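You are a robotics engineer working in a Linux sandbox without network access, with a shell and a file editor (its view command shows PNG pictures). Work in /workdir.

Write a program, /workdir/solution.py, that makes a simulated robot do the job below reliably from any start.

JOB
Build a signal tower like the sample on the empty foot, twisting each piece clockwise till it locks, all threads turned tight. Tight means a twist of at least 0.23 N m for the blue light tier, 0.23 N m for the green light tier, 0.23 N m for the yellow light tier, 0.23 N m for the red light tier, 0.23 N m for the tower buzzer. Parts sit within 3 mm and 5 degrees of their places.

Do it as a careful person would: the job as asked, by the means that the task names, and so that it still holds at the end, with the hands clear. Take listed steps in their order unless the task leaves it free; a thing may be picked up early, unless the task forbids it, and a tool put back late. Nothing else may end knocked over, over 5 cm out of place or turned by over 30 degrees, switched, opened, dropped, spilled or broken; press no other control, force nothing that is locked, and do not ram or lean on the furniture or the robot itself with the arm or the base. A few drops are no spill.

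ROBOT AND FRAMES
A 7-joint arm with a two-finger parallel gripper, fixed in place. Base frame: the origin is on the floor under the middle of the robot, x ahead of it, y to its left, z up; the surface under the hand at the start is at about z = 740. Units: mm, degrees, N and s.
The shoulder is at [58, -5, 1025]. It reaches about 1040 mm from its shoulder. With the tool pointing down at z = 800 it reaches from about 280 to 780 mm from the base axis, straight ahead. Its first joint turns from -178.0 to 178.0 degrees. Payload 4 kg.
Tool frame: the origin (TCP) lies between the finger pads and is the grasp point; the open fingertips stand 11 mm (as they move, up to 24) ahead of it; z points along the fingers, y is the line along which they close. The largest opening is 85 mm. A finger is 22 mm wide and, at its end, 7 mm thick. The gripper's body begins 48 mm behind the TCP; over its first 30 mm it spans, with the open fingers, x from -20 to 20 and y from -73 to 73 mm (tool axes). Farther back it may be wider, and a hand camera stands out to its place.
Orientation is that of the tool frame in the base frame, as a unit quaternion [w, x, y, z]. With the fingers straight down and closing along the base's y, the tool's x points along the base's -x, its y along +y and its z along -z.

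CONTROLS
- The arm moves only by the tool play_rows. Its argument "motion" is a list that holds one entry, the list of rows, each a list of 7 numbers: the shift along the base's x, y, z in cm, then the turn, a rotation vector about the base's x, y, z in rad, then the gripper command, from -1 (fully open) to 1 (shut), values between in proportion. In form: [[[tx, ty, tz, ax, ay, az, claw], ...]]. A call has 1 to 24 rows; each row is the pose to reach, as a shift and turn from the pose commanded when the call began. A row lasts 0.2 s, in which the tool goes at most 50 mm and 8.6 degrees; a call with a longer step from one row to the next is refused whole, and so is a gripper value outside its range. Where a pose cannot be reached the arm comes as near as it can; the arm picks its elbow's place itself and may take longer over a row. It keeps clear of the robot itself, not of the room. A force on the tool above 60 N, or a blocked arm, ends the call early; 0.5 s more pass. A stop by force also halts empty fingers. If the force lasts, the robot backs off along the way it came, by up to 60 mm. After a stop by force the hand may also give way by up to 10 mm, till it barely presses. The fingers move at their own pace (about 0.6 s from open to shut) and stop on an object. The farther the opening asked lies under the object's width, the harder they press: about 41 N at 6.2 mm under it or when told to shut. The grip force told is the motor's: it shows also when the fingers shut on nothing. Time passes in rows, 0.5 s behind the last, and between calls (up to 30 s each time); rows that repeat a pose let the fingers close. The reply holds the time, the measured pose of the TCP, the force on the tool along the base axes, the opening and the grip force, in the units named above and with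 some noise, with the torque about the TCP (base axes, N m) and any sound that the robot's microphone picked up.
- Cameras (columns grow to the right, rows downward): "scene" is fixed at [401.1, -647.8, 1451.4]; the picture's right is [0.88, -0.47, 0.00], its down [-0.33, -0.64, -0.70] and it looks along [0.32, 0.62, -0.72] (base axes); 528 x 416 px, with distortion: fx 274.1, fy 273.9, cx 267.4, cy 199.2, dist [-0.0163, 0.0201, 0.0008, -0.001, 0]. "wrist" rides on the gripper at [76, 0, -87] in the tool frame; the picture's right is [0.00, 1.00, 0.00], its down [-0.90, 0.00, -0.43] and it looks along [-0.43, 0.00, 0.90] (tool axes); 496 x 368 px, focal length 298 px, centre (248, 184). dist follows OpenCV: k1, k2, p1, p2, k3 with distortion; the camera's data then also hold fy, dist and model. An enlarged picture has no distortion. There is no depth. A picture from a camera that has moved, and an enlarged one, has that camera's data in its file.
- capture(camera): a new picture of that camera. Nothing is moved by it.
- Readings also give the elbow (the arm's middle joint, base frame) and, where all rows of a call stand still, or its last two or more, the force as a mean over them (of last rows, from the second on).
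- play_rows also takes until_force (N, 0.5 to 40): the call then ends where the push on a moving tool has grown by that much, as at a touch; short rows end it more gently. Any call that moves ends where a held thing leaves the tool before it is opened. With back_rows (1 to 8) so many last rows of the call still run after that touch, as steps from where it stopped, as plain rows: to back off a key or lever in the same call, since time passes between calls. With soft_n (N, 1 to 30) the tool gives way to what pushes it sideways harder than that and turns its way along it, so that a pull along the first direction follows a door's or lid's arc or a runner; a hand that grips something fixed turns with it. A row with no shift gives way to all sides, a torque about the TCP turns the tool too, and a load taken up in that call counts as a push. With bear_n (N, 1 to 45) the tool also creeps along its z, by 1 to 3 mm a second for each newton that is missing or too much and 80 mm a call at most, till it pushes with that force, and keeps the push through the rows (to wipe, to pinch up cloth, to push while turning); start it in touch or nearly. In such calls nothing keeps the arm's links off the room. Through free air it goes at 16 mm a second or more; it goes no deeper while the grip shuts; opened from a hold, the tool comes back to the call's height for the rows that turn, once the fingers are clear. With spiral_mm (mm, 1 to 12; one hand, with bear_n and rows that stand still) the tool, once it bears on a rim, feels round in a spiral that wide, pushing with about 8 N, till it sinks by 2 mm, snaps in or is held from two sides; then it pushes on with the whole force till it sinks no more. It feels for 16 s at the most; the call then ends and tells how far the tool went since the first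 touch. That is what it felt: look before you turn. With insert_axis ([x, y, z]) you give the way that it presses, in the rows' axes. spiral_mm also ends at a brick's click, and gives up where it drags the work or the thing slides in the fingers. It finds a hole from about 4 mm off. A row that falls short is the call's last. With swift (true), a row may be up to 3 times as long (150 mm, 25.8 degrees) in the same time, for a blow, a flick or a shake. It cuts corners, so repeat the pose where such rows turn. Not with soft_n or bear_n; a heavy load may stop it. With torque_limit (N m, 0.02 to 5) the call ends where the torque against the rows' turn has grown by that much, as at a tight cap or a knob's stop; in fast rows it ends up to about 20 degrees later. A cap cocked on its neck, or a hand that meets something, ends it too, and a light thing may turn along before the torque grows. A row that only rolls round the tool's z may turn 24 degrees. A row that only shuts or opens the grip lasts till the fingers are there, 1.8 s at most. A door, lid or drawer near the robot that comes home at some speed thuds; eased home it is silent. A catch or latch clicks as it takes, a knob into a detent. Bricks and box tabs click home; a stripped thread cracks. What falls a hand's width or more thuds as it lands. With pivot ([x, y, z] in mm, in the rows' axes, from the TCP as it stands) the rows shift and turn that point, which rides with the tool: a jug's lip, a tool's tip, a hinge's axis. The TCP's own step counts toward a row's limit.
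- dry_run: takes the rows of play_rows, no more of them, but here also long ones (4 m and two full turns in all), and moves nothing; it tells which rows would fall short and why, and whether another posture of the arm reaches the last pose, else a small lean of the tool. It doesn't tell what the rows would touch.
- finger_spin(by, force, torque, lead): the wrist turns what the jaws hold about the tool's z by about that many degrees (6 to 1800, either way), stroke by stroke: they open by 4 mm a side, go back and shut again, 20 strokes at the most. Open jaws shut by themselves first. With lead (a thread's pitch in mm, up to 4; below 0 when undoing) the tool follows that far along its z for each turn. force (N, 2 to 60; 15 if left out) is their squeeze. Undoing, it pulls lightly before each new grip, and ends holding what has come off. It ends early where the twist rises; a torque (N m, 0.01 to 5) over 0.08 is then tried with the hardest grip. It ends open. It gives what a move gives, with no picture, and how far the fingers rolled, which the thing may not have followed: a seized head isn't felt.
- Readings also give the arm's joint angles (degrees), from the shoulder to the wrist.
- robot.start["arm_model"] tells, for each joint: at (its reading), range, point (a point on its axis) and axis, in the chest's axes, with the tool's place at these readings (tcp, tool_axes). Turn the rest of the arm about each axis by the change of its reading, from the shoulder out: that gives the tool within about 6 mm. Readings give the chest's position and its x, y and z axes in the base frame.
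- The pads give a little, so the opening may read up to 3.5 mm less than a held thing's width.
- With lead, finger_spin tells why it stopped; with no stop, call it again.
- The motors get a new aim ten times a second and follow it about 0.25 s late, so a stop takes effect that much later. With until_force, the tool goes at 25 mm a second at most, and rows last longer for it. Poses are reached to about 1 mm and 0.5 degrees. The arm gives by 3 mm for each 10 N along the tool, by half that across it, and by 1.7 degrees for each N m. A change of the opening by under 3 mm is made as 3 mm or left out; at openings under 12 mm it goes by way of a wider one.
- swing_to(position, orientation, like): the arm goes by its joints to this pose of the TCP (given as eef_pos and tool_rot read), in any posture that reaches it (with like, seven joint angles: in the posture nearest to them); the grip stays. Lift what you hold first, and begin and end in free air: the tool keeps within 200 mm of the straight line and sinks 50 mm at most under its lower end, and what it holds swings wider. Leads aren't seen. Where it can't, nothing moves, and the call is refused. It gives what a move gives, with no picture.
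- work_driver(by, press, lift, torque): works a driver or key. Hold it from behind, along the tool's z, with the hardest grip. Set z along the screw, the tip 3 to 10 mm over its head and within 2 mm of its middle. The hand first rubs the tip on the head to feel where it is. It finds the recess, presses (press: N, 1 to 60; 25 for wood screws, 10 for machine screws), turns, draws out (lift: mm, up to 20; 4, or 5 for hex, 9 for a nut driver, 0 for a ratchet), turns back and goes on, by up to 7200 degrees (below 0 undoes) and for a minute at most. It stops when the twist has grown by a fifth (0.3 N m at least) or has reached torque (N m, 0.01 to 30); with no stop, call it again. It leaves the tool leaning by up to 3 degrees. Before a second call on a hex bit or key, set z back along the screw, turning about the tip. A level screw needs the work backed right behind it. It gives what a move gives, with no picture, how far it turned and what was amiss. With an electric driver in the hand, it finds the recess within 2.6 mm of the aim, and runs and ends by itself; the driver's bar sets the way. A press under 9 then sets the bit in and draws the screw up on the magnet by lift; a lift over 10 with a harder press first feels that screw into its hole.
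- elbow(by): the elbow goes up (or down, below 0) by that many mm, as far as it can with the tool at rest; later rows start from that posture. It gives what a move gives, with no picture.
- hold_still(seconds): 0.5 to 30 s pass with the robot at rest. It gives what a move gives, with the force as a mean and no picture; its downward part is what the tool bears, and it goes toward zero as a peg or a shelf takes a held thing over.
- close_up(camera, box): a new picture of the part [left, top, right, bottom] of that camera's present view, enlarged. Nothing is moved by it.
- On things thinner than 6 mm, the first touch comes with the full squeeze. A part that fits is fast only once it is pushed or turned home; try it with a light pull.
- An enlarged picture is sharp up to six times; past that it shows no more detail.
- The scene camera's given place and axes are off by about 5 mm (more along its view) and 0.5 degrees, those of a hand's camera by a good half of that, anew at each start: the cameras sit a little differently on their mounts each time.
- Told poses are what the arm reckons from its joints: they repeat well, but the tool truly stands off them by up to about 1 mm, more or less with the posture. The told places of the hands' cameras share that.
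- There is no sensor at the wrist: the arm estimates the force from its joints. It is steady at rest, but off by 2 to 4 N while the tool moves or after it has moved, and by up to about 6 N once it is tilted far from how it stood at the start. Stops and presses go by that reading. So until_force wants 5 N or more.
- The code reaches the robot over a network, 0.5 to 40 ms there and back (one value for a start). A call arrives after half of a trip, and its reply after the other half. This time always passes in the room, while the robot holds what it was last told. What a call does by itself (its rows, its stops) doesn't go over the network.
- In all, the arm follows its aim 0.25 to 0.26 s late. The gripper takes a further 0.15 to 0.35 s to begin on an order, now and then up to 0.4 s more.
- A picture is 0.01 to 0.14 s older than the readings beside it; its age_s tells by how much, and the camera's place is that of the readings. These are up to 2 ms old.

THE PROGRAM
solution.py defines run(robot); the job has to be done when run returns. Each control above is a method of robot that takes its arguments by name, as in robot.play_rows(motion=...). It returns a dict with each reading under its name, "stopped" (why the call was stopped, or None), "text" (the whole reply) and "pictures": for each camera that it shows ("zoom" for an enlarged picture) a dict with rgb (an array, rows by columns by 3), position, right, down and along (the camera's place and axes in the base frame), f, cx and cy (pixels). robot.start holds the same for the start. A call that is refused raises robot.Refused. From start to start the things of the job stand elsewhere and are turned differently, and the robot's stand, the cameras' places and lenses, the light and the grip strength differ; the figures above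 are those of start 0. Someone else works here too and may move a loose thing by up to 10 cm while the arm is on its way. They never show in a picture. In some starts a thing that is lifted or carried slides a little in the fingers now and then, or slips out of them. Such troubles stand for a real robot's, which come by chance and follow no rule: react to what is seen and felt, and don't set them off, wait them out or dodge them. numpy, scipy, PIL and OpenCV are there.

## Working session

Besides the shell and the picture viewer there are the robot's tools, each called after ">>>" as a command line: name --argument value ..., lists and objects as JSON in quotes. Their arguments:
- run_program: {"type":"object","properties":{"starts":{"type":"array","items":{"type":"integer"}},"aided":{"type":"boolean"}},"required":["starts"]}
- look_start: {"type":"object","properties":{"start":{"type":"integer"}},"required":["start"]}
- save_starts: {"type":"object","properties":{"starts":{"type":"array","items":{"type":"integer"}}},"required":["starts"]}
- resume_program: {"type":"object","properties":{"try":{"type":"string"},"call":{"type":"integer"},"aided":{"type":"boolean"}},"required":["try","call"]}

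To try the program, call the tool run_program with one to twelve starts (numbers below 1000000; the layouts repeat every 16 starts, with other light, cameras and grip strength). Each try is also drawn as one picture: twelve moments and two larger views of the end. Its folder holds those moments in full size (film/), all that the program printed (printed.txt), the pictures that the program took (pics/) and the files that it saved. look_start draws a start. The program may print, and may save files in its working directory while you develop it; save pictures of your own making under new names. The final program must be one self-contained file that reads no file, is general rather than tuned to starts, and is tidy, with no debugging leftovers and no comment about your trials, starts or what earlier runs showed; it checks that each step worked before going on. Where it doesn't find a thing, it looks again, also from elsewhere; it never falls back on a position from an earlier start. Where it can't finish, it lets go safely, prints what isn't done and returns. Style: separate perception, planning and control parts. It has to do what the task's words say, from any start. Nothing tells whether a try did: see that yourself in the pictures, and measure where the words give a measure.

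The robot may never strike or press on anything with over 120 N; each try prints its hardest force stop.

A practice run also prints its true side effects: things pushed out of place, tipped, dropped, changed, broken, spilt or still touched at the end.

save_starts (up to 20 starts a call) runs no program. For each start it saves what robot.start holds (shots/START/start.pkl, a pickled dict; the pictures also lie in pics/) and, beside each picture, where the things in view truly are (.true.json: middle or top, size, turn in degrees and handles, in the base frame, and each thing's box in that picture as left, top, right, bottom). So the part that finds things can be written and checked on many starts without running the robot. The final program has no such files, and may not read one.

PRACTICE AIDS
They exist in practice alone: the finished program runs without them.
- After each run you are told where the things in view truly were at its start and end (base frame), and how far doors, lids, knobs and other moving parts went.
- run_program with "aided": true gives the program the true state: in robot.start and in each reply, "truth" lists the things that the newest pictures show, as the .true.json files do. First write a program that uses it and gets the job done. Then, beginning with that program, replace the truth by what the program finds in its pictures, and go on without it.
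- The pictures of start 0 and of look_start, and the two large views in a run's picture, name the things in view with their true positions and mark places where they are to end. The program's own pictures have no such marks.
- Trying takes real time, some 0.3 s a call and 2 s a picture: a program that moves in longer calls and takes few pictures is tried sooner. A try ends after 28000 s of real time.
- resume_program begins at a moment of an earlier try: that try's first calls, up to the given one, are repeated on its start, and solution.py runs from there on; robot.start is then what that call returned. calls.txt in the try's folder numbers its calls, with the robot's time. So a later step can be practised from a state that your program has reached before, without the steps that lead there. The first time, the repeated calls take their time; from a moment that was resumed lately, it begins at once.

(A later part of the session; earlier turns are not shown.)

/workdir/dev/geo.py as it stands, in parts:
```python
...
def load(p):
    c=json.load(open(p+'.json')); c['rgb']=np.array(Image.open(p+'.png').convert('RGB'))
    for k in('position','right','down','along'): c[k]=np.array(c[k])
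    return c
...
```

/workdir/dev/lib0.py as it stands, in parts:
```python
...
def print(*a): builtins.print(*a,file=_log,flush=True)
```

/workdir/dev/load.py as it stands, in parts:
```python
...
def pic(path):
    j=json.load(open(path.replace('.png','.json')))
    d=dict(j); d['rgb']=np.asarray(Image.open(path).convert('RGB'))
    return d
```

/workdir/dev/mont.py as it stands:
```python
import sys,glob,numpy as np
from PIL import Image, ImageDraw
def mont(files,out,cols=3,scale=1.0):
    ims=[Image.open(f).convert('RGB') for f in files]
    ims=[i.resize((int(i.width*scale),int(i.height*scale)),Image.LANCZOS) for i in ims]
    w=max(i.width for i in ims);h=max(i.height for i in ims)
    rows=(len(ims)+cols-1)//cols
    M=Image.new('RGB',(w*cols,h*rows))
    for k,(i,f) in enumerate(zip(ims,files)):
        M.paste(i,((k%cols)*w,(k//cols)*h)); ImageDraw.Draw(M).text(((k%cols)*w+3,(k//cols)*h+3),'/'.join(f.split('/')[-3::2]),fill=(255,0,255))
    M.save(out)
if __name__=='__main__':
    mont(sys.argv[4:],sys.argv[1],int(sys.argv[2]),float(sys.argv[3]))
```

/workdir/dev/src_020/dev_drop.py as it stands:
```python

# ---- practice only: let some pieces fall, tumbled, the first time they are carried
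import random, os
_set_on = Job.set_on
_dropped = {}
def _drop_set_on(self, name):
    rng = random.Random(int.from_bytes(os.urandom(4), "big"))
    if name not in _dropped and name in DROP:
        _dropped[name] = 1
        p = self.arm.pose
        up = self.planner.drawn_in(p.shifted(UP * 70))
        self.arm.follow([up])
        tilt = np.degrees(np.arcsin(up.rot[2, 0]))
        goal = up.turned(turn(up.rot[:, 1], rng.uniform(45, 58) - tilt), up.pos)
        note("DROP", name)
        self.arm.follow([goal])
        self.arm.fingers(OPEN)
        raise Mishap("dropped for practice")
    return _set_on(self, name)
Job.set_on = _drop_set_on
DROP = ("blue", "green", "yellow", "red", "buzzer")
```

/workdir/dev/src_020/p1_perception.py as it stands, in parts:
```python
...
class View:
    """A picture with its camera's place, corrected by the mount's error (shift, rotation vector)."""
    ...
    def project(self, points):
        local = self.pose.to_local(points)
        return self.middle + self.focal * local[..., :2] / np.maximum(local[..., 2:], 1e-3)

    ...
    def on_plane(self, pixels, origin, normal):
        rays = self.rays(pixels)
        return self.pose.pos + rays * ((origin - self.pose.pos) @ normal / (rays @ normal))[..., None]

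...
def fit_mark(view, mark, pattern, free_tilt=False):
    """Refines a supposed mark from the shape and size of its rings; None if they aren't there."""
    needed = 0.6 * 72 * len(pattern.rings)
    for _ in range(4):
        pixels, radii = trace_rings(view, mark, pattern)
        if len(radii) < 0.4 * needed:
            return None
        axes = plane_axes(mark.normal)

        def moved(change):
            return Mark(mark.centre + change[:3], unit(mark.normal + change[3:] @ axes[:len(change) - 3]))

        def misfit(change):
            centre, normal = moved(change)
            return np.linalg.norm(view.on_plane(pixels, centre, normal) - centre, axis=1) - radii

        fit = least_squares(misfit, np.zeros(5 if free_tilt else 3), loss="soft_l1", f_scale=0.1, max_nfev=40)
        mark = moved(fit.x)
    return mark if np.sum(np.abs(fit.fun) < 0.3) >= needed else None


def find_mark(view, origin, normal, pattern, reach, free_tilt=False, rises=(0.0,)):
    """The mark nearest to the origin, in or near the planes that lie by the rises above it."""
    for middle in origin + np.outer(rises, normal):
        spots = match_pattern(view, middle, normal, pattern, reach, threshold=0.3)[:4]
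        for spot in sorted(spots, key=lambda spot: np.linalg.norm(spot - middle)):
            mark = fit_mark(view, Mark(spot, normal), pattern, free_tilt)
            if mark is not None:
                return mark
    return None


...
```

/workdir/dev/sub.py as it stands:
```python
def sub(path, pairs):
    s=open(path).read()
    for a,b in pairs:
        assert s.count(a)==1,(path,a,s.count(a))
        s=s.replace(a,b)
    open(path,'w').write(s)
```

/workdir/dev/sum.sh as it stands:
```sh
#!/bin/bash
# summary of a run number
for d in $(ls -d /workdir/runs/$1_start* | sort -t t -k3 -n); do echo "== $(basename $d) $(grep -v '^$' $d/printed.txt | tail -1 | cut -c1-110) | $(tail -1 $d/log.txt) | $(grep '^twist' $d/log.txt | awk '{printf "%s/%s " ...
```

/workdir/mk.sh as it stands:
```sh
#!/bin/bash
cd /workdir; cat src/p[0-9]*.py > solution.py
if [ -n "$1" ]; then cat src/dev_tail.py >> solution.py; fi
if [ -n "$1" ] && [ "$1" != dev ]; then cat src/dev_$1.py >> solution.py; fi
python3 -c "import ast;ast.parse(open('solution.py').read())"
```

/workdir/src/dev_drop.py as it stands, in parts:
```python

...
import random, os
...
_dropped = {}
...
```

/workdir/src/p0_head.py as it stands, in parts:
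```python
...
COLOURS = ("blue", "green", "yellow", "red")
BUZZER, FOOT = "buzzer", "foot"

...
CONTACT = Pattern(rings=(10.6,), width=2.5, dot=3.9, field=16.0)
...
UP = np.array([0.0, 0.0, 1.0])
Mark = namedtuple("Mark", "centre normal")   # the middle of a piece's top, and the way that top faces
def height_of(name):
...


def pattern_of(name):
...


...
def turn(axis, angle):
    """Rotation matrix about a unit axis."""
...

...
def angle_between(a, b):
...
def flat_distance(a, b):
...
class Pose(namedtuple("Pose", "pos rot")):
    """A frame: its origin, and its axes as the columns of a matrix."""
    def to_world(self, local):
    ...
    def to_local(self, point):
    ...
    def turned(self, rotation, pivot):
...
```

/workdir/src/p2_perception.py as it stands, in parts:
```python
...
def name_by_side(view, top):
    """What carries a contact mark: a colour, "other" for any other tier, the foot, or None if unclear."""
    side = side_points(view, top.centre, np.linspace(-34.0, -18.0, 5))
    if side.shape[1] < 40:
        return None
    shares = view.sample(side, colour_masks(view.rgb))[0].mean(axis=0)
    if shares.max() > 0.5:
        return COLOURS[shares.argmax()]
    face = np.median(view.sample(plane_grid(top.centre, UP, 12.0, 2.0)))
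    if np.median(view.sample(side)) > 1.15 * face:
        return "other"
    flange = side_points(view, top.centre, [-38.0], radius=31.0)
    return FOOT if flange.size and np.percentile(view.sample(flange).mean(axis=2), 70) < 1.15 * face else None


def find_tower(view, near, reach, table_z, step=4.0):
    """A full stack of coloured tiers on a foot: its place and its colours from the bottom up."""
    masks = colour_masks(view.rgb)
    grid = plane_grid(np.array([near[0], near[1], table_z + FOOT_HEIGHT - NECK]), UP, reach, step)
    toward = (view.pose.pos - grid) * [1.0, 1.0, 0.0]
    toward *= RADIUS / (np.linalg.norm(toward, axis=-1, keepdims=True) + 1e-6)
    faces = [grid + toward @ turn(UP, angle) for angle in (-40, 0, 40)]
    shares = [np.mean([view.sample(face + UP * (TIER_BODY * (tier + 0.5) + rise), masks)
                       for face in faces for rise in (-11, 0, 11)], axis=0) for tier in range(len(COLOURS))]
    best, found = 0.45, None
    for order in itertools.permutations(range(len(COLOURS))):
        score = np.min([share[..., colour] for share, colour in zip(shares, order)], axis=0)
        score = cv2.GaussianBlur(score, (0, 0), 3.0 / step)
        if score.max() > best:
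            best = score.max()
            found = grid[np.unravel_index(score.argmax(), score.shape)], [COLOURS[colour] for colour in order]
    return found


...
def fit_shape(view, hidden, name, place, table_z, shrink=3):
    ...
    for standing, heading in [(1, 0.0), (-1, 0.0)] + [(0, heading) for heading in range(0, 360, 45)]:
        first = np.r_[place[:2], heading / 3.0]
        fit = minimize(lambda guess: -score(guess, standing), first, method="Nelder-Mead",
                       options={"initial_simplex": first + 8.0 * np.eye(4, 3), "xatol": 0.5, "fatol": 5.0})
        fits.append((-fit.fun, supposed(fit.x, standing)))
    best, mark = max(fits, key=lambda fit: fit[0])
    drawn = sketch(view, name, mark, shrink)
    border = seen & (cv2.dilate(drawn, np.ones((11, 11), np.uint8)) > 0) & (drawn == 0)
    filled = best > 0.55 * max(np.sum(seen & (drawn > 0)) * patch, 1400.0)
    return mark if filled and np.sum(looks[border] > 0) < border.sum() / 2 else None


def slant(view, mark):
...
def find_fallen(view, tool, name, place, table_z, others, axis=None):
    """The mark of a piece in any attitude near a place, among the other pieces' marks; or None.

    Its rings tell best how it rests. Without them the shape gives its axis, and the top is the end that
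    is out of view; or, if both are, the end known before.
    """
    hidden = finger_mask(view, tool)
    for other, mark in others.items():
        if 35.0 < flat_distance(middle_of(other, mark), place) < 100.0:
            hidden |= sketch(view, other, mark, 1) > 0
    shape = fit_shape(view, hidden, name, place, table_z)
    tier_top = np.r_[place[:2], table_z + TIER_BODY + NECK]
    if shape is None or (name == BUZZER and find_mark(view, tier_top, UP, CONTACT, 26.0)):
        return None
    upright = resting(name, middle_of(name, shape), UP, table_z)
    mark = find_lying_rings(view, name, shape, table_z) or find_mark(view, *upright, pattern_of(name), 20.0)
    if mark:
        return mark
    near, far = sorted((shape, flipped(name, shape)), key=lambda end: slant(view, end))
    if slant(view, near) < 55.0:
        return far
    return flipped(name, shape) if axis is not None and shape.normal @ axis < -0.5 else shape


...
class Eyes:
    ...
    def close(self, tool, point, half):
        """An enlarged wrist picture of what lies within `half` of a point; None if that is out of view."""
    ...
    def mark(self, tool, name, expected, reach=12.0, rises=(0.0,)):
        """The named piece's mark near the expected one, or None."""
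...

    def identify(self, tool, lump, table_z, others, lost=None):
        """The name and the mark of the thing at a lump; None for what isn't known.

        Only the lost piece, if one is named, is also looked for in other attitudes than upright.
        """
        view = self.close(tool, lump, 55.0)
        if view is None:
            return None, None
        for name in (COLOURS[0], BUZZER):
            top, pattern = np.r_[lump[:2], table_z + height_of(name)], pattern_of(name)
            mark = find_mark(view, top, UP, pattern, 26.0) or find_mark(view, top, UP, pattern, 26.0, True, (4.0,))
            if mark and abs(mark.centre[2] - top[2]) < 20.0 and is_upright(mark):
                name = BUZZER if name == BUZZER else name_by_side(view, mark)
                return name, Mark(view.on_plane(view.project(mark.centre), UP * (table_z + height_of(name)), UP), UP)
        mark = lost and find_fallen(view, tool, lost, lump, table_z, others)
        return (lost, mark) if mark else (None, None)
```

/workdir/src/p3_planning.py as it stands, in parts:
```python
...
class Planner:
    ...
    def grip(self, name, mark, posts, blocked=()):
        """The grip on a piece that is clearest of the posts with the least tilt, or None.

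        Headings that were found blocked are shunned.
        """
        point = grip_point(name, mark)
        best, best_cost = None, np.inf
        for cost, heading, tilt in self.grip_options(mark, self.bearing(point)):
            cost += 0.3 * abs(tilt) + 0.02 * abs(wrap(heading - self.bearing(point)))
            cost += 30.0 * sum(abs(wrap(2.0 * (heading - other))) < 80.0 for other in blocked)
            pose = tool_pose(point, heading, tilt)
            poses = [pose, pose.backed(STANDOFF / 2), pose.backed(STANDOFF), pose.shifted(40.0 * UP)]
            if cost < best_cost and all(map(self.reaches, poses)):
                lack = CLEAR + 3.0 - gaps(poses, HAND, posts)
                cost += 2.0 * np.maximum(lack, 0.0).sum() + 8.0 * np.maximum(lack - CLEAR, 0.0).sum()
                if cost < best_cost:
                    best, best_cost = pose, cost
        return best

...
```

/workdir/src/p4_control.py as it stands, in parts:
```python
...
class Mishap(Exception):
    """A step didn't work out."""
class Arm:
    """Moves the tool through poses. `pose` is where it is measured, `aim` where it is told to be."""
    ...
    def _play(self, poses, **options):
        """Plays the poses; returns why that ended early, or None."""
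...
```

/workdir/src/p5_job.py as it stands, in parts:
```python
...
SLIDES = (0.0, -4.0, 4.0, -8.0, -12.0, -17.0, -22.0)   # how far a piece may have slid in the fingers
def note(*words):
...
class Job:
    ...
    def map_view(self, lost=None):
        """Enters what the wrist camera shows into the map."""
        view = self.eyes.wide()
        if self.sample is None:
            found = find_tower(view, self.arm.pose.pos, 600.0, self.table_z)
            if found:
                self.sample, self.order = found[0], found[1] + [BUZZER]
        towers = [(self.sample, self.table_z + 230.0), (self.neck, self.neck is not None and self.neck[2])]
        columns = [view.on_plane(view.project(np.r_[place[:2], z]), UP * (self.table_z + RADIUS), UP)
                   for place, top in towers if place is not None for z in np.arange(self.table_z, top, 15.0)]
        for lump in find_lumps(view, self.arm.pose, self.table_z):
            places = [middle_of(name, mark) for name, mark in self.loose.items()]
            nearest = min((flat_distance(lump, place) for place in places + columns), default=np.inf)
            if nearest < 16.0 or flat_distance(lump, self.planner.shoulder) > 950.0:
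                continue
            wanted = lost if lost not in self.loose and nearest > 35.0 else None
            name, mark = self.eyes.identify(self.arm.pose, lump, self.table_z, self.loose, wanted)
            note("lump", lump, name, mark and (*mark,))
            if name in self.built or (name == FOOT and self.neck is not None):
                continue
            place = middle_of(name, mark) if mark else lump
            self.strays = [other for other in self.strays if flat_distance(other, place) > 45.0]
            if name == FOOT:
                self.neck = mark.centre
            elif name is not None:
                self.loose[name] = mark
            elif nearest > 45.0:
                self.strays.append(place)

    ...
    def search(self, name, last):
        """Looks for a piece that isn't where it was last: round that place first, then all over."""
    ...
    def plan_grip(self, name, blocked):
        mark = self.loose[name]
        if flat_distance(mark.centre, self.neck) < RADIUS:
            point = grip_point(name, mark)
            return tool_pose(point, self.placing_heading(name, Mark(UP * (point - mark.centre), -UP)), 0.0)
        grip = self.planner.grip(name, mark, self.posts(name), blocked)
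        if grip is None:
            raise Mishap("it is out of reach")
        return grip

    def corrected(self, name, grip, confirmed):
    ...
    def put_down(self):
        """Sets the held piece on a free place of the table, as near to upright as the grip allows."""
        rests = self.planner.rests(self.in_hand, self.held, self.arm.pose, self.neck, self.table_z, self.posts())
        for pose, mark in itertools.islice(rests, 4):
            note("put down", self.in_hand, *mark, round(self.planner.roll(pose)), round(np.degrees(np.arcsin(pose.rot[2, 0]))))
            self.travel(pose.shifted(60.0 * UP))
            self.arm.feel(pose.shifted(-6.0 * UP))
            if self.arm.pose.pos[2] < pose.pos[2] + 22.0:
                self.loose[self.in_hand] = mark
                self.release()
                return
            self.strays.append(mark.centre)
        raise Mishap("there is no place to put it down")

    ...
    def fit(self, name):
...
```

View /tmp/m.png

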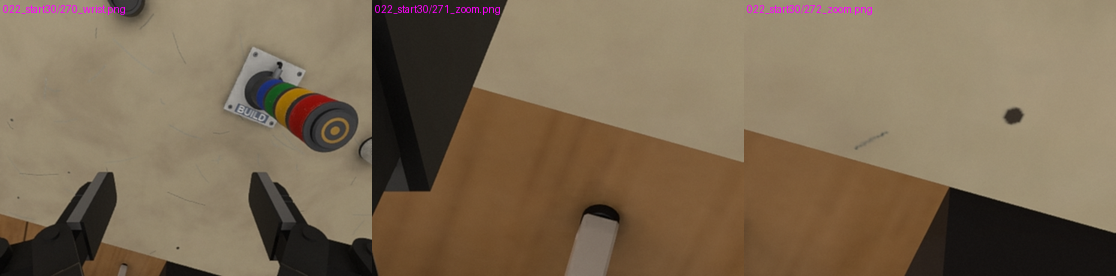

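```bash
cd /workdir && python3 - <<'E'
exec(open('dev/sub.py').read())
sub('src/p1_perception.py',[
('''    """Refines a supposed mark from the shape and size of its rings; None if they aren't there."""
    needed = 0.6 * 72 * len(pattern.rings)
    for _ in range(4):
''','''    """Refines a supposed mark from the shape and size of its rings; None if they aren't there.

    A ring looks the same with the mirrored tilt, so the tilt is freed last and has to stay near the supposed one.
    """
    needed, supposed = 0.6 * 72 * len(pattern.rings), mark.normal
    for unknowns in (3, 3, 5, 5, 5) if free_tilt else (3, 3, 3, 3):
'''),
('''np.zeros(5 if free_tilt else 3), loss''','''np.zeros(unknowns), loss'''),
('''    return mark if np.sum(np.abs(fit.fun) < 0.3) >= needed else None
''','''    return mark if np.sum(np.abs(fit.fun) < 0.3) >= needed and angle_between(mark.normal, supposed) < 25.0 else None
'''),
])
sub('src/p2_perception.py',[
('''    filled = best > 0.55 * max(np.sum(seen & (drawn > 0)) * patch, 1400.0)
    return mark if filled and np.sum(looks[border] > 0) < border.sum() / 2 else None
''','''    filled = best > 0.55 * max(np.sum(seen & (drawn > 0)) * patch, 1400.0)
    whole = drawn[2:-2, 2:-2].sum() == drawn.sum()
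    return mark if filled and whole and np.sum(looks[border] > 0) < border.sum() / 2 else None
'''),
])
sub('src/p5_job.py',[
('''            if nearest < 16.0 or flat_distance(lump, self.planner.shoulder) > 950.0:
''','''            if nearest < 16.0 or not 250.0 < flat_distance(lump, self.planner.shoulder) < 950.0:
'''),
('''        if grip is None:
            raise Mishap("it is out of reach")
''','''        if grip is None:
            del self.loose[name]
            raise Mishap("it is out of reach")
'''),
])
E
./mk.sh dev; cat > /tmp/t3.py <<'E'
exec(open('/workdir/dev/load.py').read())
import re,pickle
s=pickle.load(open('/workdir/shots/0/start.pkl','rb'))
w,x,y,z=s['tool_rot']; t0=Pose(np.array(s['eef_pos']),Rotation.from_quat([x,y,z,w]).as_matrix())
L=View(s['pictures']['wrist']); on=Pose(t0.to_local(L.told.pos),t0.rot.T@L.told.rot)
def get(run,n):
    log=open(f'/workdir/runs/{run}/log.txt').read()
    nums=[float(x) for x in re.findall(r'-?\d+\.\d*',re.search(r'^mount.*',log,re.M).group())]
    v=View(pic(f'/workdir/runs/{run}/pics/{n}_zoom.png'),np.r_[nums[:3],np.radians(nums[3:6])]); rot=v.told.rot@on.rot.T
    return v,Pose(v.told.pos-rot@on.pos,rot)
for n in (176,179,181,183,242):
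    v,tool=get('022_start31',n)
    for dz in (-14,-5,10):
        m=find_mark(v,tool.to_world([0,0,dz]),-tool.rot[:,2],CONTACT,16.,True,SLIDES)
        print(n,dz,m and (tool.to_local(m.centre),np.degrees(m.normal@tool.rot)[:2]))
v,tool=get('022_start30',272)
print(find_fallen(v,tool,'buzzer',np.array([194,-207,765.]),740.6,{}))
E
python3 /tmp/t3.py;  OMP_NUM_THREADS=1 timeout 550 python3 dev/t_fallen2.py | grep -c "angle    0"
```

```text
176 -14 (array([ -0.1,   0.2, -13.7]), array([ 0.5, -0.1]))
176 -5 (array([ -0.1,   0.2, -13.7]), array([ 0.5, -0.1]))
176 10 None
179 -14 (array([0.2, 0.2, 9.8]), array([ 0.7, -0.6]))
179 -5 (array([0.2, 0.2, 9.7]), array([ 0.7, -0.6]))
179 10 (array([0.2, 0.2, 9.8]), array([ 0.7, -0.6]))
181 -14 (array([-47.6,  -0.1,  21.4]), array([20.6,  0.1]))
181 -5 (array([0.4, 0.2, 9.6]), array([ 0.6, -0.4]))
181 10 (array([0.4, 0.2, 9.6]), array([ 0.6, -0.4]))
183 -14 (array([0.3, 0.2, 9.6]), array([ 0.6, -0.5]))
183 -5 (array([0.3, 0.2, 9.6]), array([ 0.6, -0.5]))
183 10 (array([0.3, 0.2, 9.6]), array([ 0.6, -0.5]))
242 -14 (array([0.5, 0.2, 9.9]), array([ 5. , -0.7]))
242 -5 (array([0.5, 0.2, 9.9]), array([ 5. , -0.7]))
242 10 (array([0.5, 0.2, 9.9]), array([ 5. , -0.7]))
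None
34
```

```bash
cd /workdir && python3 - <<'E'
exec(open('dev/sub.py').read())
sub('src/p1_perception.py',[
('''            if mark is not None:
                return mark
''','''            if mark is not None and np.linalg.norm(mark.centre - spot) < 30.0:
                return mark
''')])
E
./mk.sh dev; python3 /tmp/t3.py | sed -n 4,9p; sed -i 's/^DROP = .*/DROP = {"green": 1, "red": 1, "buzzer": 2}/' src/dev_drop.py; ./mk.sh drop
```

```text
179 -14 (array([0.2, 0.2, 9.8]), array([ 0.7, -0.6]))
179 -5 (array([0.2, 0.2, 9.7]), array([ 0.7, -0.6]))
179 10 (array([0.2, 0.2, 9.8]), array([ 0.7, -0.6]))
181 -14 (array([0.4, 0.2, 9.6]), array([ 0.6, -0.4]))
181 -5 (array([0.4, 0.2, 9.6]), array([ 0.6, -0.4]))
181 10 (array([0.4, 0.2, 9.6]), array([ 0.6, -0.4]))
```

>>> run_program --starts '[30,31,33,34,35,36,37,38,39,40]' --aided true

```text
start 30: the program ran to its end; ended at 376 s after 290 calls; force stops 0; side effects: none; picture: runs/023_start30/film.png
truly, at the start (base frame, mm): blue light tier middle [111.0, -542.0, 762.0], turned 79.0 degrees; green light tier middle [384.0, -605.0, 762.0], turned 151.0 degrees; yellow light tier middle [0.0, -660.0, 762.0], turned 58.0 degrees; red light tier middle [351.0, -775.0, 762.0], turned -162.0 degrees; tower buzzer middle [507.0, -532.0, 754.0], turned -98.0 degrees
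truly, at the end (base frame, mm): blue light tier middle [170.0, -648.0, 806.0], turned 30.0 degrees; green light tier middle [170.0, -648.0, 844.0], turned -161.0 degrees; yellow light tier middle [170.0, -648.0, 883.0], turned 7.0 degrees; red light tier middle [170.0, -648.0, 921.0], turned -76.0 degrees; tower buzzer middle [170.0, -648.0, 951.0], turned -27.0 degrees; white light tier middle [-80.0, -628.0, 762.0], turned 180.0 degrees
The tower is built and tight: blue, green, yellow, red, buzzer

start 31: the program ran to its end; ended at 457 s after 325 calls; force stops 0; side effects: none; picture: runs/023_start31/film.png
truly, at the start (base frame, mm): blue light tier middle [719.0, -286.0, 762.0], turned 48.0 degrees; green light tier middle [877.0, -54.0, 762.0], turned -49.0 degrees; yellow light tier middle [498.0, -67.0, 762.0], turned -13.0 degrees; red light tier middle [781.0, 83.0, 762.0], turned -118.0 degrees; tower buzzer middle [487.0, 195.0, 754.0], turned 109.0 degrees
truly, at the end (base frame, mm): blue light tier middle [648.0, -80.0, 806.0], turned 28.0 degrees; green light tier middle [648.0, -80.0, 844.0], turned 125.0 degrees; yellow light tier middle [648.0, -80.0, 883.0], turned -47.0 degrees; red light tier middle [648.0, -80.0, 921.0], turned -167.0 degrees; tower buzzer middle [648.0, -80.0, 951.0], turned 29.0 degrees
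The tower is built and tight: blue, green, yellow, red, buzzer

start 33: the program ran to its end; ended at 329 s after 332 calls; force stops 0; side effects: none; picture: runs/023_start33/film.png
truly, at the start (base frame, mm): blue light tier middle [64.0, -631.0, 762.0], turned 92.0 degrees; green light tier middle [167.0, -494.0, 762.0], turned 114.0 degrees; yellow light tier middle [322.0, -640.0, 762.0], turned -140.0 degrees; red light tier middle [221.0, -746.0, 762.0], turned 145.0 degrees; tower buzzer middle [503.0, -532.0, 754.0], turned -157.0 degrees
truly, at the end (base frame, mm): blue light tier middle [220.0, -598.0, 806.0], turned 57.0 degrees; green light tier middle [182.0, -546.0, 768.0], turned -37.0 degrees; yellow light tier middle [322.0, -640.0, 762.0], turned -140.0 degrees; red light tier middle [221.0, -746.0, 762.0], turned 145.0 degrees; tower buzzer middle [503.0, -532.0, 754.0], turned -157.0 degrees
Stopped (green: it isn't in sight). Not done: green, yellow, red, buzzer.

start 34: the program ran to its end; ended at 460 s after 324 calls; force stops 0; side effects: none; picture: runs/023_start34/film.png
truly, at the start (base frame, mm): blue light tier middle [437.0, 5.0, 762.0], turned -180.0 degrees; green light tier middle [745.0, -15.0, 762.0], turned -12.0 degrees; yellow light tier middle [616.0, -87.0, 762.0], turned -119.0 degrees; red light tier middle [540.0, 112.0, 762.0], turned 63.0 degrees; tower buzzer middle [632.0, 344.0, 754.0], turned -122.0 degrees; white light tier middle [628.0, -180.0, 762.0], turned -90.0 degrees
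truly, at the end (base frame, mm): blue light tier middle [648.0, 70.0, 806.0], turned 151.0 degrees; green light tier middle [648.0, 70.0, 844.0], turned 97.0 degrees; yellow light tier middle [648.0, 70.0, 883.0], turned -109.0 degrees; red light tier middle [648.0, 70.0, 921.0], turned 92.0 degrees; tower buzzer middle [648.0, 70.0, 951.0], turned -31.0 degrees; white light tier middle [628.0, -180.0, 762.0], turned -90.0 degrees
The tower is built and tight: blue, green, yellow, red, buzzer

start 35: the program ran to its end; ended at 485 s after 336 calls; force stops 0; side effects: none; picture: runs/023_start35/film.png
truly, at the start (base frame, mm): blue light tier middle [690.0, -56.0, 762.0], turned 83.0 degrees; green light tier middle [511.0, -31.0, 762.0], turned 146.0 degrees; yellow light tier middle [584.0, 210.0, 762.0], turned -165.0 degrees; red light tier middle [773.0, -88.0, 762.0], turned 73.0 degrees; tower buzzer middle [776.0, 77.0, 754.0], turned 50.0 degrees; white light tier middle [628.0, -180.0, 762.0], turned -90.0 degrees
truly, at the end (base frame, mm): blue light tier middle [648.0, 70.0, 806.0], turned 105.0 degrees; green light tier middle [648.0, 70.0, 844.0], turned -86.0 degrees; yellow light tier middle [648.0, 70.0, 883.0], turned 144.0 degrees; red light tier middle [648.0, 70.0, 921.0], turned 152.0 degrees; tower buzzer middle [648.0, 70.0, 951.0], turned 131.0 degrees; white light tier middle [628.0, -180.0, 762.0], turned -90.0 degrees
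The tower is built and tight: blue, green, yellow, red, buzzer

start 36: the program ran to its end; ended at 526 s after 334 calls; force stops 0; side effects: tw red is still touched; picture: runs/023_start36/film.png
truly, at the start (base frame, mm): blue light tier middle [785.0, 34.0, 762.0], turned 157.0 degrees; green light tier middle [694.0, -182.0, 762.0], turned -52.0 degrees; yellow light tier middle [611.0, -128.0, 762.0], turned -81.0 degrees; red light tier middle [877.0, 160.0, 762.0], turned 47.0 degrees; tower buzzer middle [654.0, 285.0, 754.0], turned 40.0 degrees; white light tier middle [628.0, -280.0, 762.0], turned -90.0 degrees
truly, at the end (base frame, mm): blue light tier middle [648.0, -30.0, 806.0], turned -4.0 degrees; green light tier middle [648.0, -30.0, 844.0], turned 63.0 degrees; yellow light tier middle [648.0, -30.0, 883.0], turned -22.0 degrees; red light tier middle [499.0, -23.0, 762.0], turned -78.0 degrees; white light tier middle [628.0, -280.0, 762.0], turned -90.0 degrees
Stopped (red: there is no place to put it down). Not done: red, buzzer.
The hand could not be drawn clear: there is no place to put it down.

start 37: the program ran to its end; ended at 540 s after 386 calls; force stops 0; side effects: none; picture: runs/023_start37/film.png
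truly, at the start (base frame, mm): blue light tier middle [684.0, -74.0, 762.0], turned -153.0 degrees; green light tier middle [772.0, 100.0, 762.0], turned 2.0 degrees; yellow light tier middle [487.0, 11.0, 762.0], turned -96.0 degrees; red light tier middle [597.0, 208.0, 762.0], turned -41.0 degrees; tower buzzer middle [570.0, 331.0, 754.0], turned 15.0 degrees
truly, at the end (base frame, mm): blue light tier middle [648.0, 70.0, 806.0], turned -152.0 degrees; green light tier middle [648.0, 70.0, 844.0], turned -17.0 degrees; yellow light tier middle [648.0, 70.0, 883.0], turned -129.0 degrees; red light tier middle [648.0, 70.0, 921.0], turned 45.0 degrees; tower buzzer middle [648.0, 70.0, 951.0], turned 119.0 degrees; white light tier middle [628.0, -180.0, 762.0], turned -90.0 degrees
The tower is built and tight: blue, green, yellow, red, buzzer

start 38: the program ran to its end; ended at 556 s after 392 calls; force stops 0; side effects: none; picture: runs/023_start38/film.png
truly, at the start (base frame, mm): blue light tier middle [839.0, -224.0, 762.0], turned -69.0 degrees; green light tier middle [684.0, 146.0, 762.0], turned -15.0 degrees; yellow light tier middle [719.0, -143.0, 762.0], turned 124.0 degrees; red light tier middle [607.0, 183.0, 762.0], turned 11.0 degrees; tower buzzer middle [489.0, 244.0, 754.0], turned -25.0 degrees; white light tier middle [678.0, -230.0, 762.0], turned -90.0 degrees
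truly, at the end (base frame, mm): blue light tier middle [698.0, 20.0, 806.0], turned -86.0 degrees; green light tier middle [698.0, 20.0, 844.0], turned 77.0 degrees; yellow light tier middle [698.0, 20.0, 883.0], turned 73.0 degrees; red light tier middle [698.0, 20.0, 921.0], turned -134.0 degrees; tower buzzer middle [698.0, 20.0, 951.0], turned 112.0 degrees
The tower is built and tight: blue, green, yellow, red, buzzer

start 39: the program ran to its end; ended at 457 s after 349 calls; force stops 0; side effects: none; picture: runs/023_start39/film.png
truly, at the start (base frame, mm): blue light tier middle [77.0, -479.0, 762.0], turned -64.0 degrees; green light tier middle [322.0, -682.0, 762.0], turned 34.0 degrees; yellow light tier middle [8.0, -583.0, 762.0], turned -1.0 degrees; red light tier middle [128.0, -753.0, 762.0], turned 149.0 degrees; tower buzzer middle [442.0, -592.0, 754.0], turned 96.0 degrees; white light tier middle [-130.0, -578.0, 762.0], turned 180.0 degrees
truly, at the end (base frame, mm): blue light tier middle [120.0, -598.0, 806.0], turned -88.0 degrees; green light tier middle [120.0, -598.0, 844.0], turned 79.0 degrees; yellow light tier middle [120.0, -598.0, 883.0], turned 65.0 degrees; red light tier middle [120.0, -598.0, 921.0], turned 114.0 degrees; tower buzzer middle [120.0, -598.0, 951.0], turned 0.0 degrees; white light tier middle [-130.0, -578.0, 762.0], turned 180.0 degrees
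The tower is built and tight: blue, green, yellow, red, buzzer

start 40: the program ran to its end; ended at 524 s after 354 calls; force stops 0; side effects: none; picture: runs/023_start40/film.png
truly, at the start (base frame, mm): blue light tier middle [664.0, -137.0, 762.0], turned -91.0 degrees; green light tier middle [631.0, 228.0, 762.0], turned 40.0 degrees; yellow light tier middle [576.0, -130.0, 762.0], turned 17.0 degrees; red light tier middle [736.0, -188.0, 762.0], turned -178.0 degrees; tower buzzer middle [788.0, 180.0, 754.0], turned -19.0 degrees; white light tier middle [628.0, -280.0, 762.0], turned -90.0 degrees
truly, at the end (base frame, mm): blue light tier middle [648.0, -30.0, 806.0], turned -49.0 degrees; green light tier middle [648.0, -30.0, 844.0], turned 109.0 degrees; yellow light tier middle [648.0, -30.0, 883.0], turned 83.0 degrees; red light tier middle [648.0, -30.0, 921.0], turned -117.0 degrees; tower buzzer middle [648.0, -30.0, 951.0], turned -96.0 degrees; white light tier middle [628.0, -280.0, 762.0], turned -90.0 degrees
The tower is built and tight: blue, green, yellow, red, buzzer
```

```bash
cd /workdir && sed -n '/DROP green/,+22p' runs/023_start33/log.txt | cut -c1-150; echo; sed -n '/DROP red/,$p' runs/023_start36/log.txt | cut -c1-170 | head -48; ls runs/023_start33/pics | grep wrist.png | tr '\n' ' ' | cut -c1-300;  dev/sum.sh 023 | grep -E "^==|TROUBLE|!!|blocked|not on" | grep -v "dropped for practice" | uniq -c | cut -c1-190
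```

```text
DROP green
      truth 71 gre (165, -520, 837, 7, 30)
      truth 72 gre (162, -536, 840, -47, 43)
      truth 73 gre (182, -546, 768, -37, 16)
TROUBLE green dropped for practice
lump [ 179.8 -542.9  766. ] None (array([ 178.5, -540.1,  785. ]), array([0., 0., 1.]))
lump [ 181.2 -545.6  766. ] None (array([ 178.9, -542.1,  785. ]), array([0., 0., 1.]))
lump [ 101.4 -912.6  766. ] None None
lump [ 184.9 -543.9  766. ] None (array([ 177.3, -542.3,  785. ]), array([0., 0., 1.]))
lump [ 318.9 -623.9  766. ] None None
lump [ 181.2 -545.7  766. ] None (array([ 180.1, -541.6,  785. ]), array([0., 0., 1.]))
lump [ 205.2 -729.7  766. ] None None
lump [  13.8 -832.4  766. ] None None
lump [ 179.8 -543.6  766. ] other (array([ 178.6, -541.7,  785. ]), array([0., 0., 1.]))
lump [ -34.2 -579.6  766. ] other (array([ -29.9, -577.6,  785. ]), array([0., 0., 1.]))
lump [ 475.8 -527.6  766. ] None None
lump [586.2  51.  766. ] None None
lump [ 511.8 -136.3  766. ] None None
lump [ 335.8 -624.3  766. ] None None
TROUBLE green it isn't in sight
lump [547.   36.1 766. ] None None
lump [647.  -63.9 766. ] None None
lump [ 509.6 -138.7  766. ] None None

DROP red
      truth 282 red (815, 136, 847, 107, 24)
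      truth 283 red (861, 240, 762, -149, 180)
TROUBLE red dropped for practice
lump [861.9 243.  765.7] red (array([861.2, 240. , 740.7]), array([-0., -0., -1.]))
grip red [861.2 240.  769.7] [-0. -0. -1.] 0 24 50.0
put down red [634.4 133.8 740.7] [ 0.  0. -1.] 0 24
      truth 296 red (636, 134, 792, -152, 175)
      truth 297 red (636, 134, 762, -152, 179)
   touch 36.2 [-0.1 -0.8  1.3]
put down red [585.7 122.5 740.7] [ 0.  0. -1.] 0 24
      truth 298 red (583, 121, 789, -152, 180)
      truth 299 red (584, 122, 762, -152, 180)
   touch 39.1 [0.9 0.  2. ]
put down red [563.6 194.5 740.7] [ 0.  0. -1.] 0 24
      truth 300 red (564, 193, 789, -144, 179)
      truth 301 red (563, 194, 762, -144, 180)
   touch 39.1 [-0.8  0.6  1.5]
put down red [537.  111.2 740.7] [ 0.  0. -1.] 0 24
      truth 302 red (537, 110, 789, -152, 180)
      truth 303 red (537, 111, 762, -152, 180)
   touch 39.0 [-0.2 -0.6  2.6]
TROUBLE red there is no place to put it down
unwind [ 13.5  34.2   0.8 122.4  27.8  -1.2 -27.5]
      truth 305 red (537, 110, 862, -152, 180)
      truth 306 red (538, 111, 962, -151, 180)
      truth 307 red (538, 111, 1062, -151, 180)
      truth 308 red (485, 99, 1060, -152, 175)
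put down red [491.9 -83.1 740.7] [ 0.  0. -1.] 59 24
      truth 309 red (492, -84, 789, -131, 180)
      truth 310 red (491, -84, 762, -131, 180)
   touch 39.1 [ 0.1 -0.4  1.5]
put down red [ 476.1 -142.4  740.7] [ 0.  0. -1.] 59 24
      truth 311 red (476, -143, 789, -139, 180)
      truth 312 red (476, -143, 762, -139, 180)
   touch 39.0 [ 0.  -0.5  0.8]
put down red [ 523.4 -158.6  740.7] [ 0.  0. -1.] 0 24
      truth 313 red (522, -159, 789, 176, 180)
      truth 314 red (523, -159, 762, 176, 180)
   touch 38.8 [-0.7 -1.8  0.9]
put down red [ 570.7 -174.8  740.7] [ 0.  0. -1.] 0 24
      truth 315 red (570, -175, 789, 176, 180)
      truth 316 red (570, -176, 762, 176, 180)
   touch 38.8 [1.6 1.7 1.3]
TROUBLE red there is no place to put it down
put down red [498.1  39.2 740.7] [ 0.  0. -1.] 59 24
      truth 318 red (499, 38, 789, -115, 180)
      truth 319 red (498, 38, 762, -115, 180)
000_wrist.png 006_wrist.png 014_wrist.png 095_wrist.png 098_wrist.png 102_wrist.png 105_wrist.png 109_wrist.png 114_wrist.png 117_wrist.png 119_wrist.png 122_wrist.png 127_wrist.png 130_wrist.png 135_wrist.png 139_wrist.png 143_wrist.png 148_wrist.png 153_wrist.png 157_wrist.png 161_wrist.png 164_wr
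      1 == 023_start30 The tower is built and tight: blue, green, yellow, red, buzzer | grip force 42.4 calls 290 | 91.75/1.09 91.0/0.8 91.75/0.59 91.75/0.72 91.75/0.72 
      1    !! 174 play_rows [295.2, -723.2, 851.0] 74.8 None ['heard: thud']
      1 == 023_start31 The tower is built and tight: blue, green, yellow, red, buzzer | grip force 44.5 calls 325 | 91.75/1.14 91.0/0.6 91.75/0.86 91.0/0.92 91.75/0.69 
      1 == 023_start33 Stopped (green: it isn't in sight). Not done: green, yellow, red, buzzer. | grip force 30.8 calls 332 | 91.75/0.56 
      1 TROUBLE green it isn't in sight
      1 == 023_start34 The tower is built and tight: blue, green, yellow, red, buzzer | grip force 38.5 calls 324 | 91.75/1.04 91.75/0.79 91.75/0.93 92.5/0.74 91.75/0.8 
      1 == 023_start35 The tower is built and tight: blue, green, yellow, red, buzzer | grip force 37.3 calls 336 | 91.75/1.25 91.0/1.12 91.0/1.71 91.75/0.88 91.75/0.72 
      1 == 023_start36 The hand could not be drawn clear: there is no place to put it down. | grip force 30.4 calls 334 | 91.0/0.96 92.5/0.9 91.0/0.81 
      1    !! 44 play_rows [776.1, -43.7, 830.1] 0.0 stopped in row 8: the held thing left the tool; the commanded pose is now the measure
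      1 TROUBLE blue stopped in row 8: the held thing left the tool; the commanded pose is now the measured one
      1 blocked 22.74116732867381
      1 blocked 20.64956674319048
      1 blocked 19.776813369503156
      1 blocked 19.67473518531503
      1 blocked 18.571759243159164
      1 blocked 17.80606758647189
      1 blocked 22.150491761648514
      4 TROUBLE red there is no place to put it down
      1 == 023_start37 The tower is built and tight: blue, green, yellow, red, buzzer | grip force 39.8 calls 386 | 91.0/1.22 91.75/0.55 91.0/1.01 91.75/0.73 91.75/0.8 
      1 == 023_start38 The tower is built and tight: blue, green, yellow, red, buzzer | grip force 36.4 calls 392 | 91.0/0.81 106.0/0.92 91.0/1.18 91.0/1.04 91.75/0.65 
      1    !! 348 play_rows [612.4, -6.2, 848.4] 0.0 stopped in row 12: the held thing left the tool; the commanded pose is now the measur
      1 TROUBLE buzzer stopped in row 12: the held thing left the tool; the commanded pose is now the measured one
      1 == 023_start39 The tower is built and tight: blue, green, yellow, red, buzzer | grip force 24.4 calls 349 | 91.75/0.69 107.5/1.0 91.0/0.69 94.75/0.75 97.0/0.86 
      1    !! 218 play_rows [128.4, -753.9, 837.7] 10.7 stopped in row 5: the held thing left the tool; the commanded pose is now the meas
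      1 TROUBLE red stopped in row 5: the held thing left the tool; the commanded pose is now the measured one
      1 == 023_start40 The tower is built and tight: blue, green, yellow, red, buzzer | grip force 40.7 calls 354 | 91.75/0.93 91.75/1.08 91.75/0.6 91.75/0.61 91.75/0.75 
```

```bash
cd /workdir && P=runs/023_start33/pics; ls $P/*.png | sed -n '24,36p' | tr '\n' ' '; python3 dev/mont.py /tmp/m.png 3 0.75 $P/095_wrist.png $P/096_zoom.png $P/099_zoom.png $(ls runs/023_start36/pics/*zoom.png | tail -3); awk '$1>=292 && $1<=297' runs/023_start36/joints.txt | cut -c1-70; grep -B6 -A3 blocked runs/023_start36/log.txt | cut -c1-150 | head -70; grep -B8 "twist yellow" runs/023_start35/log.txt | cut -c1-200
```

```text
runs/023_start33/pics/045_zoom.png runs/023_start33/pics/047_zoom.png runs/023_start33/pics/065_zoom.png runs/023_start33/pics/075_zoom.png runs/023_start33/pics/077_zoom.png runs/023_start33/pics/079_zoom.png runs/023_start33/pics/083_zoom.png runs/023_start33/pics/095_wrist.png runs/023_start33/pics/096_zoom.png runs/023_start33/pics/098_wrist.png runs/023_start33/pics/099_zoom.png runs/023_start33/pics/102_wrist.png runs/023_start33/pics/103_zoom.png 292 play_rows 843.6 234.3 810.0 -0.033 0.967 0.144 0.207 10.6 69.6 -21
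294 play_rows 861.1 241.0 769.1 -0.029 0.968 0.141 0.208 12.4 76.3 -20
295 play_rows 861.3 240.2 770.0 -0.029 0.967 0.141 0.209 12.4 76.2 -20
296 play_rows 634.3 134.1 829.5 -0.022 0.972 0.111 0.208 4.7 39.6 -12.
297 play_rows 635.6 134.6 800.2 -0.022 0.971 0.111 0.211 7.4 42.5 -8.8
      truth 45 blu (671, -129, 765, 167, 90)
lump [ 672.2 -130.5  765.7] blue (array([ 676.6, -106.9,  765.7]), array([0.2, 1. , 0. ]))
lump [662.2 263.5 765.7] None None
grip blue [ 672.6 -125.5  769.7] [0.2 1.  0. ] 76 -30 -12.0
      truth 56 yel (610, -133, 762, -81, 0)
   touch 22.7 [ 0.  -1.2 -2.1]
blocked 22.74116732867381
grip blue [ 672.1 -125.1  769.7] [0.2 1.  0. ] 76 -30 -13.0
   touch 20.6 [-0.1 -0.4  1.4]
blocked 20.64956674319048
grip blue [ 672.1 -125.3  769.7] [0.2 1.  0. ] 76 -30 -13.0
      truth 68 yel (610, -136, 762, -81, 0)
   touch 19.8 [ 1.6 -1.3  0.4]
blocked 19.776813369503156
grip blue [ 671.9 -125.   769.7] [0.2 1.  0. ] 76 -30 -13.0
   touch 19.7 [-0.6 -0.1  1.4]
blocked 19.67473518531503
grip blue [ 672.2 -125.3  769.7] [0.2 1.  0. ] 76 -30 -13.0
      truth 80 yel (610, -138, 762, -82, 0)
   touch 18.6 [-0.7 -0.4  1.6]
blocked 18.571759243159164
grip blue [ 672.1 -124.7  769.7] [0.2 1.  0. ] 76 -30 -13.0
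      truth 86 yel (610, -140, 762, -82, 0)
   touch 17.8 [ 2.1  0.  -0.3]
blocked 17.80606758647189
grip blue [ 672.  -124.9  769.7] [0.2 1.  0. ] -1 0 -8.0
   touch 22.2 [-1.2  0.5 -0.1]
blocked 22.150491761648514
grip blue [ 670.  -126.5  769.7] [0.2 1.  0. ] 0 0 -8.0
      truth 99 blu (671, -127, 765, 167, 90)
put down blue [495.9 -61.3 765.7] [0.2 1.  0. ] -1 0
      truth 161 yel (648, 70, 885, -125, 0)
   touch 4.0 [-0.6  0.1  1.8]
held yellow [647.7  70.  905.8] [0.2 0.8] local [  0.2   0.1 -14.4]
      truth 163 yel (648, 70, 883, 155, 0)
   steps 91.0 [0.08, 0.11, 0.1, 0.21, 0.21, 0.24, 0.25, 0.31, 0.87]
   steady [1.46, 1.55, 1.55]
held yellow [647.6  70.3 904. ] [ 0.8 -0.1] local [  0.1   0.  -14.3]
   steady [-0.19, -0.19, -0.19]
twist yellow 91.0 1.71
```

View /tmp/m.png

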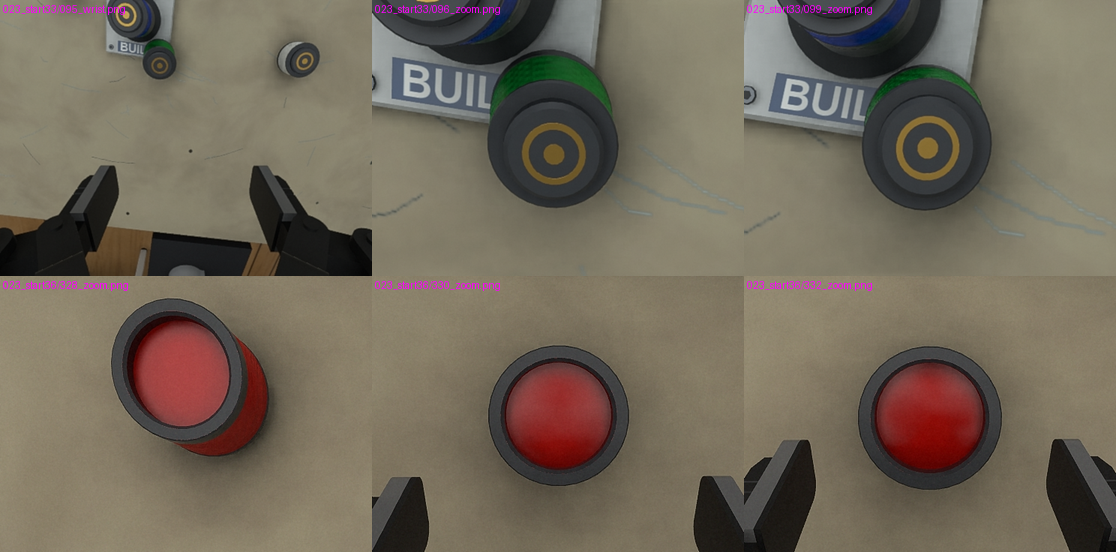

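```bash
cd /workdir && python3 - <<'E'
exec(open('dev/sub.py').read())
s=open('src/p2_perception.py').read()
i=s.index('    def identify(')
s=s[:i]+'''    def identify(self, tool, lump, table_z, others, lost=None):
        """The name and the mark of the thing at a lump; None for what isn't known.

        Only the lost piece, if one is named, is also looked for in other attitudes than upright.
        """
        view = self.close(tool, lump, 55.0)
        if view is None:
            return None, None
        name, mark = find_upright(view, lump, table_z)
        fallen = lost and name in (None, OTHER) and find_fallen(view, tool, lost, lump, table_z, others)
        return (lost, fallen) if fallen else (name, mark)
'''
s=s.replace('''def find_tower(''','''def find_upright(view, place, table_z):
    """The name and the mark of what stands upright near a place; None for what isn't known."""
    for name in (COLOURS[0], BUZZER):
        top, pattern = np.r_[place[:2], table_z + height_of(name)], pattern_of(name)
        mark = find_mark(view, top, UP, pattern, 26.0) or find_mark(view, top, UP, pattern, 26.0, True, (4.0,))
        if mark and abs(mark.centre[2] - top[2]) < 20.0:
            name = BUZZER if name == BUZZER else name_by_side(view, mark)
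            return name, Mark(view.on_plane(view.project(mark.centre), UP * (table_z + height_of(name)), UP), UP)
    return None, None


def find_tower(''')
s=s.replace('a colour, "other" for any other tier','a colour, OTHER for any other tier').replace('return "other"','return OTHER')
s=s.replace("or find_mark(view, *upright, pattern_of(name), 20.0)","or find_mark(view, *upright, pattern_of(name), 20.0, True)")
open('src/p2_perception.py','w').write(s)
sub('src/p0_head.py',[('BUZZER, FOOT = "buzzer", "foot"','BUZZER, FOOT, OTHER = "buzzer", "foot", "other"')])
sub('src/p3_planning.py',[("cost += 30.0 * sum(","cost += 60.0 * sum(")])
sub('src/p5_job.py',[
('''        """Sets the held piece on a free place of the table, as near to upright as the grip allows."""
''','''        """Sets the held piece on a free place of the table, as near to upright as the grip allows.

        An early touch means that the place is taken; one as early elsewhere, that the piece hangs low.
        """
        allowed = 22.0
'''),
('''            if self.arm.pose.pos[2] < pose.pos[2] + 22.0:
''','''            early = self.arm.pose.pos[2] - pose.pos[2]
            if early < allowed:
'''),
('''            self.strays.append(mark.centre)
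''','''            allowed = early + 6.0
'''),
('''        for pose, mark in itertools.islice(rests, 4):''','''        for pose, mark in itertools.islice(rests, 4):'''),
])
E
cat > src/dev_over.py <<'E'

# ---- practice only: twist on past the stop to learn what the thread bears
_twist = Arm.twist
def _over(self, pivot, sink, sweep):
    angle = _twist(self, pivot, sink, sweep)
    start = self.aim
    for a in (1, 2, 3, 4, 6, 8, 11, 14):
        self._play([start.turned(turn(UP, -a), pivot)] * 5)
        note("   over", a, self.torque)
    return angle
Arm.twist = _over
E
./mk.sh over; cat >> /tmp/t3.py <<'E'
for n in ('096','099'):
    v,tool=get('023_start33',n)
    print(find_upright(v,np.array([180,-543,766.]),741.),find_fallen(v,tool,'green',np.array([180,-543,766.]),741.,{}))
E
python3 /tmp/t3.py | tail -2
```

```text
(None, Mark(centre=array([ 178.2, -540.2,  785. ]), normal=array([0., 0., 1.]))) Mark(centre=array([ 177.6, -541.2,  791.7]), normal=array([-0.2,  0.2,  1. ]))
(None, Mark(centre=array([ 178.6, -542.3,  785. ]), normal=array([0., 0., 1.]))) None
```

>>> run_program --starts '[31,35]' --aided true

```text
start 31: the program ran to its end; ended at 327 s after 259 calls; force stops 0; side effects: none; picture: runs/024_start31/film.png
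truly, at the start (base frame, mm): blue light tier middle [719.0, -286.0, 762.0], turned 48.0 degrees; green light tier middle [877.0, -54.0, 762.0], turned -49.0 degrees; yellow light tier middle [498.0, -67.0, 762.0], turned -13.0 degrees; red light tier middle [781.0, 83.0, 762.0], turned -118.0 degrees; tower buzzer middle [487.0, 195.0, 754.0], turned 109.0 degrees
truly, at the end (base frame, mm): blue light tier middle [648.0, -80.0, 806.0], turned 28.0 degrees; green light tier middle [648.0, -80.0, 844.0], turned -56.0 degrees; yellow light tier middle [648.0, -80.0, 883.0], turned -47.0 degrees; red light tier middle [648.0, -80.0, 921.0], turned -167.0 degrees; tower buzzer middle [648.0, -80.0, 951.0], turned 42.0 degrees
The tower is built and tight: blue, green, yellow, red, buzzer

start 35: the program ran to its end; ended at 391 s after 313 calls; force stops 0; side effects: none; picture: runs/024_start35/film.png
truly, at the start (base frame, mm): blue light tier middle [690.0, -56.0, 762.0], turned 83.0 degrees; green light tier middle [511.0, -31.0, 762.0], turned 146.0 degrees; yellow light tier middle [584.0, 210.0, 762.0], turned -165.0 degrees; red light tier middle [773.0, -88.0, 762.0], turned 73.0 degrees; tower buzzer middle [776.0, 77.0, 754.0], turned 50.0 degrees; white light tier middle [628.0, -180.0, 762.0], turned -90.0 degrees
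truly, at the end (base frame, mm): blue light tier middle [648.0, 70.0, 806.0], turned 105.0 degrees; green light tier middle [648.0, 70.0, 844.0], turned 106.0 degrees; yellow light tier middle [648.0, 70.0, 883.0], turned 145.0 degrees; red light tier middle [648.0, 70.0, 921.0], turned 58.0 degrees; tower buzzer middle [648.0, 70.0, 951.0], turned 16.0 degrees; white light tier middle [628.0, -180.0, 762.0], turned -90.0 degrees
The tower is built and tight: blue, green, yellow, red, buzzer
```

```bash
cd /workdir && for s in 31 35; do grep -E "over|^twist|!!" runs/024_start$s/log.txt | awk '/over/{printf "%s:%s ",$2,$3;next}{print}' | cut -c1-200; done
```

```text
1:1.26 2:1.15 3:1.1 4:0.74 6:0.97 8:1.24 11:1.54 14:1.98 twist blue 91.0 2.02
1:1.23 2:1.33 3:1.29 4:1.45 6:1.47 8:1.69 11:1.43 14:1.93 twist green 91.0 1.86
1:1.26 2:1.53 3:1.5 4:1.57 6:1.41 8:1.38 11:1.14 14:1.14 twist yellow 91.75 1.12
1:1.5 2:1.7 3:1.76 4:1.84 6:2.07 8:1.54 11:1.55 14:1.41 twist red 91.0 1.42
1:1.37 2:1.55 3:1.56 4:1.46 6:1.25 8:1.28 11:1.34 14:1.13 twist buzzer 91.75 0.97
1:1.18 2:0.98 3:1.03 4:1.11 6:1.06 8:0.63 11:0.82 14:1.22 twist blue 91.0 1.3
1:1.35 2:1.57 3:1.67 4:1.27 6:1.26 8:1.04 11:1.04 14:0.89 twist green 106.75 0.92
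1:1.64 2:1.19 3:1.16 4:1.19 6:1.07 8:1.11 11:0.93 14:-0.04 twist yellow 91.0 -0.2
1:1.52 2:1.52 3:1.18 4:1.06 6:1.05 8:1.05 11:0.94 14:0.61 twist yellow 2.25 0.78
1:1.17 2:1.23 3:1.16 4:1.13 6:0.94 8:0.89 11:0.76 14:0.98 twist red 91.75 1.04
1:1.12 2:1.04 3:1.05 4:1.06 6:0.87 8:0.63 11:0.78 14:1.02 twist buzzer 91.75 1.18
```

```bash
cd /workdir && sed -i 's/^DROP = .*/DROP = {"blue": 1, "yellow": 1, "red": 1, "buzzer": 1}/' src/dev_drop.py; ./mk.sh drop
```

```text
(no output)
```

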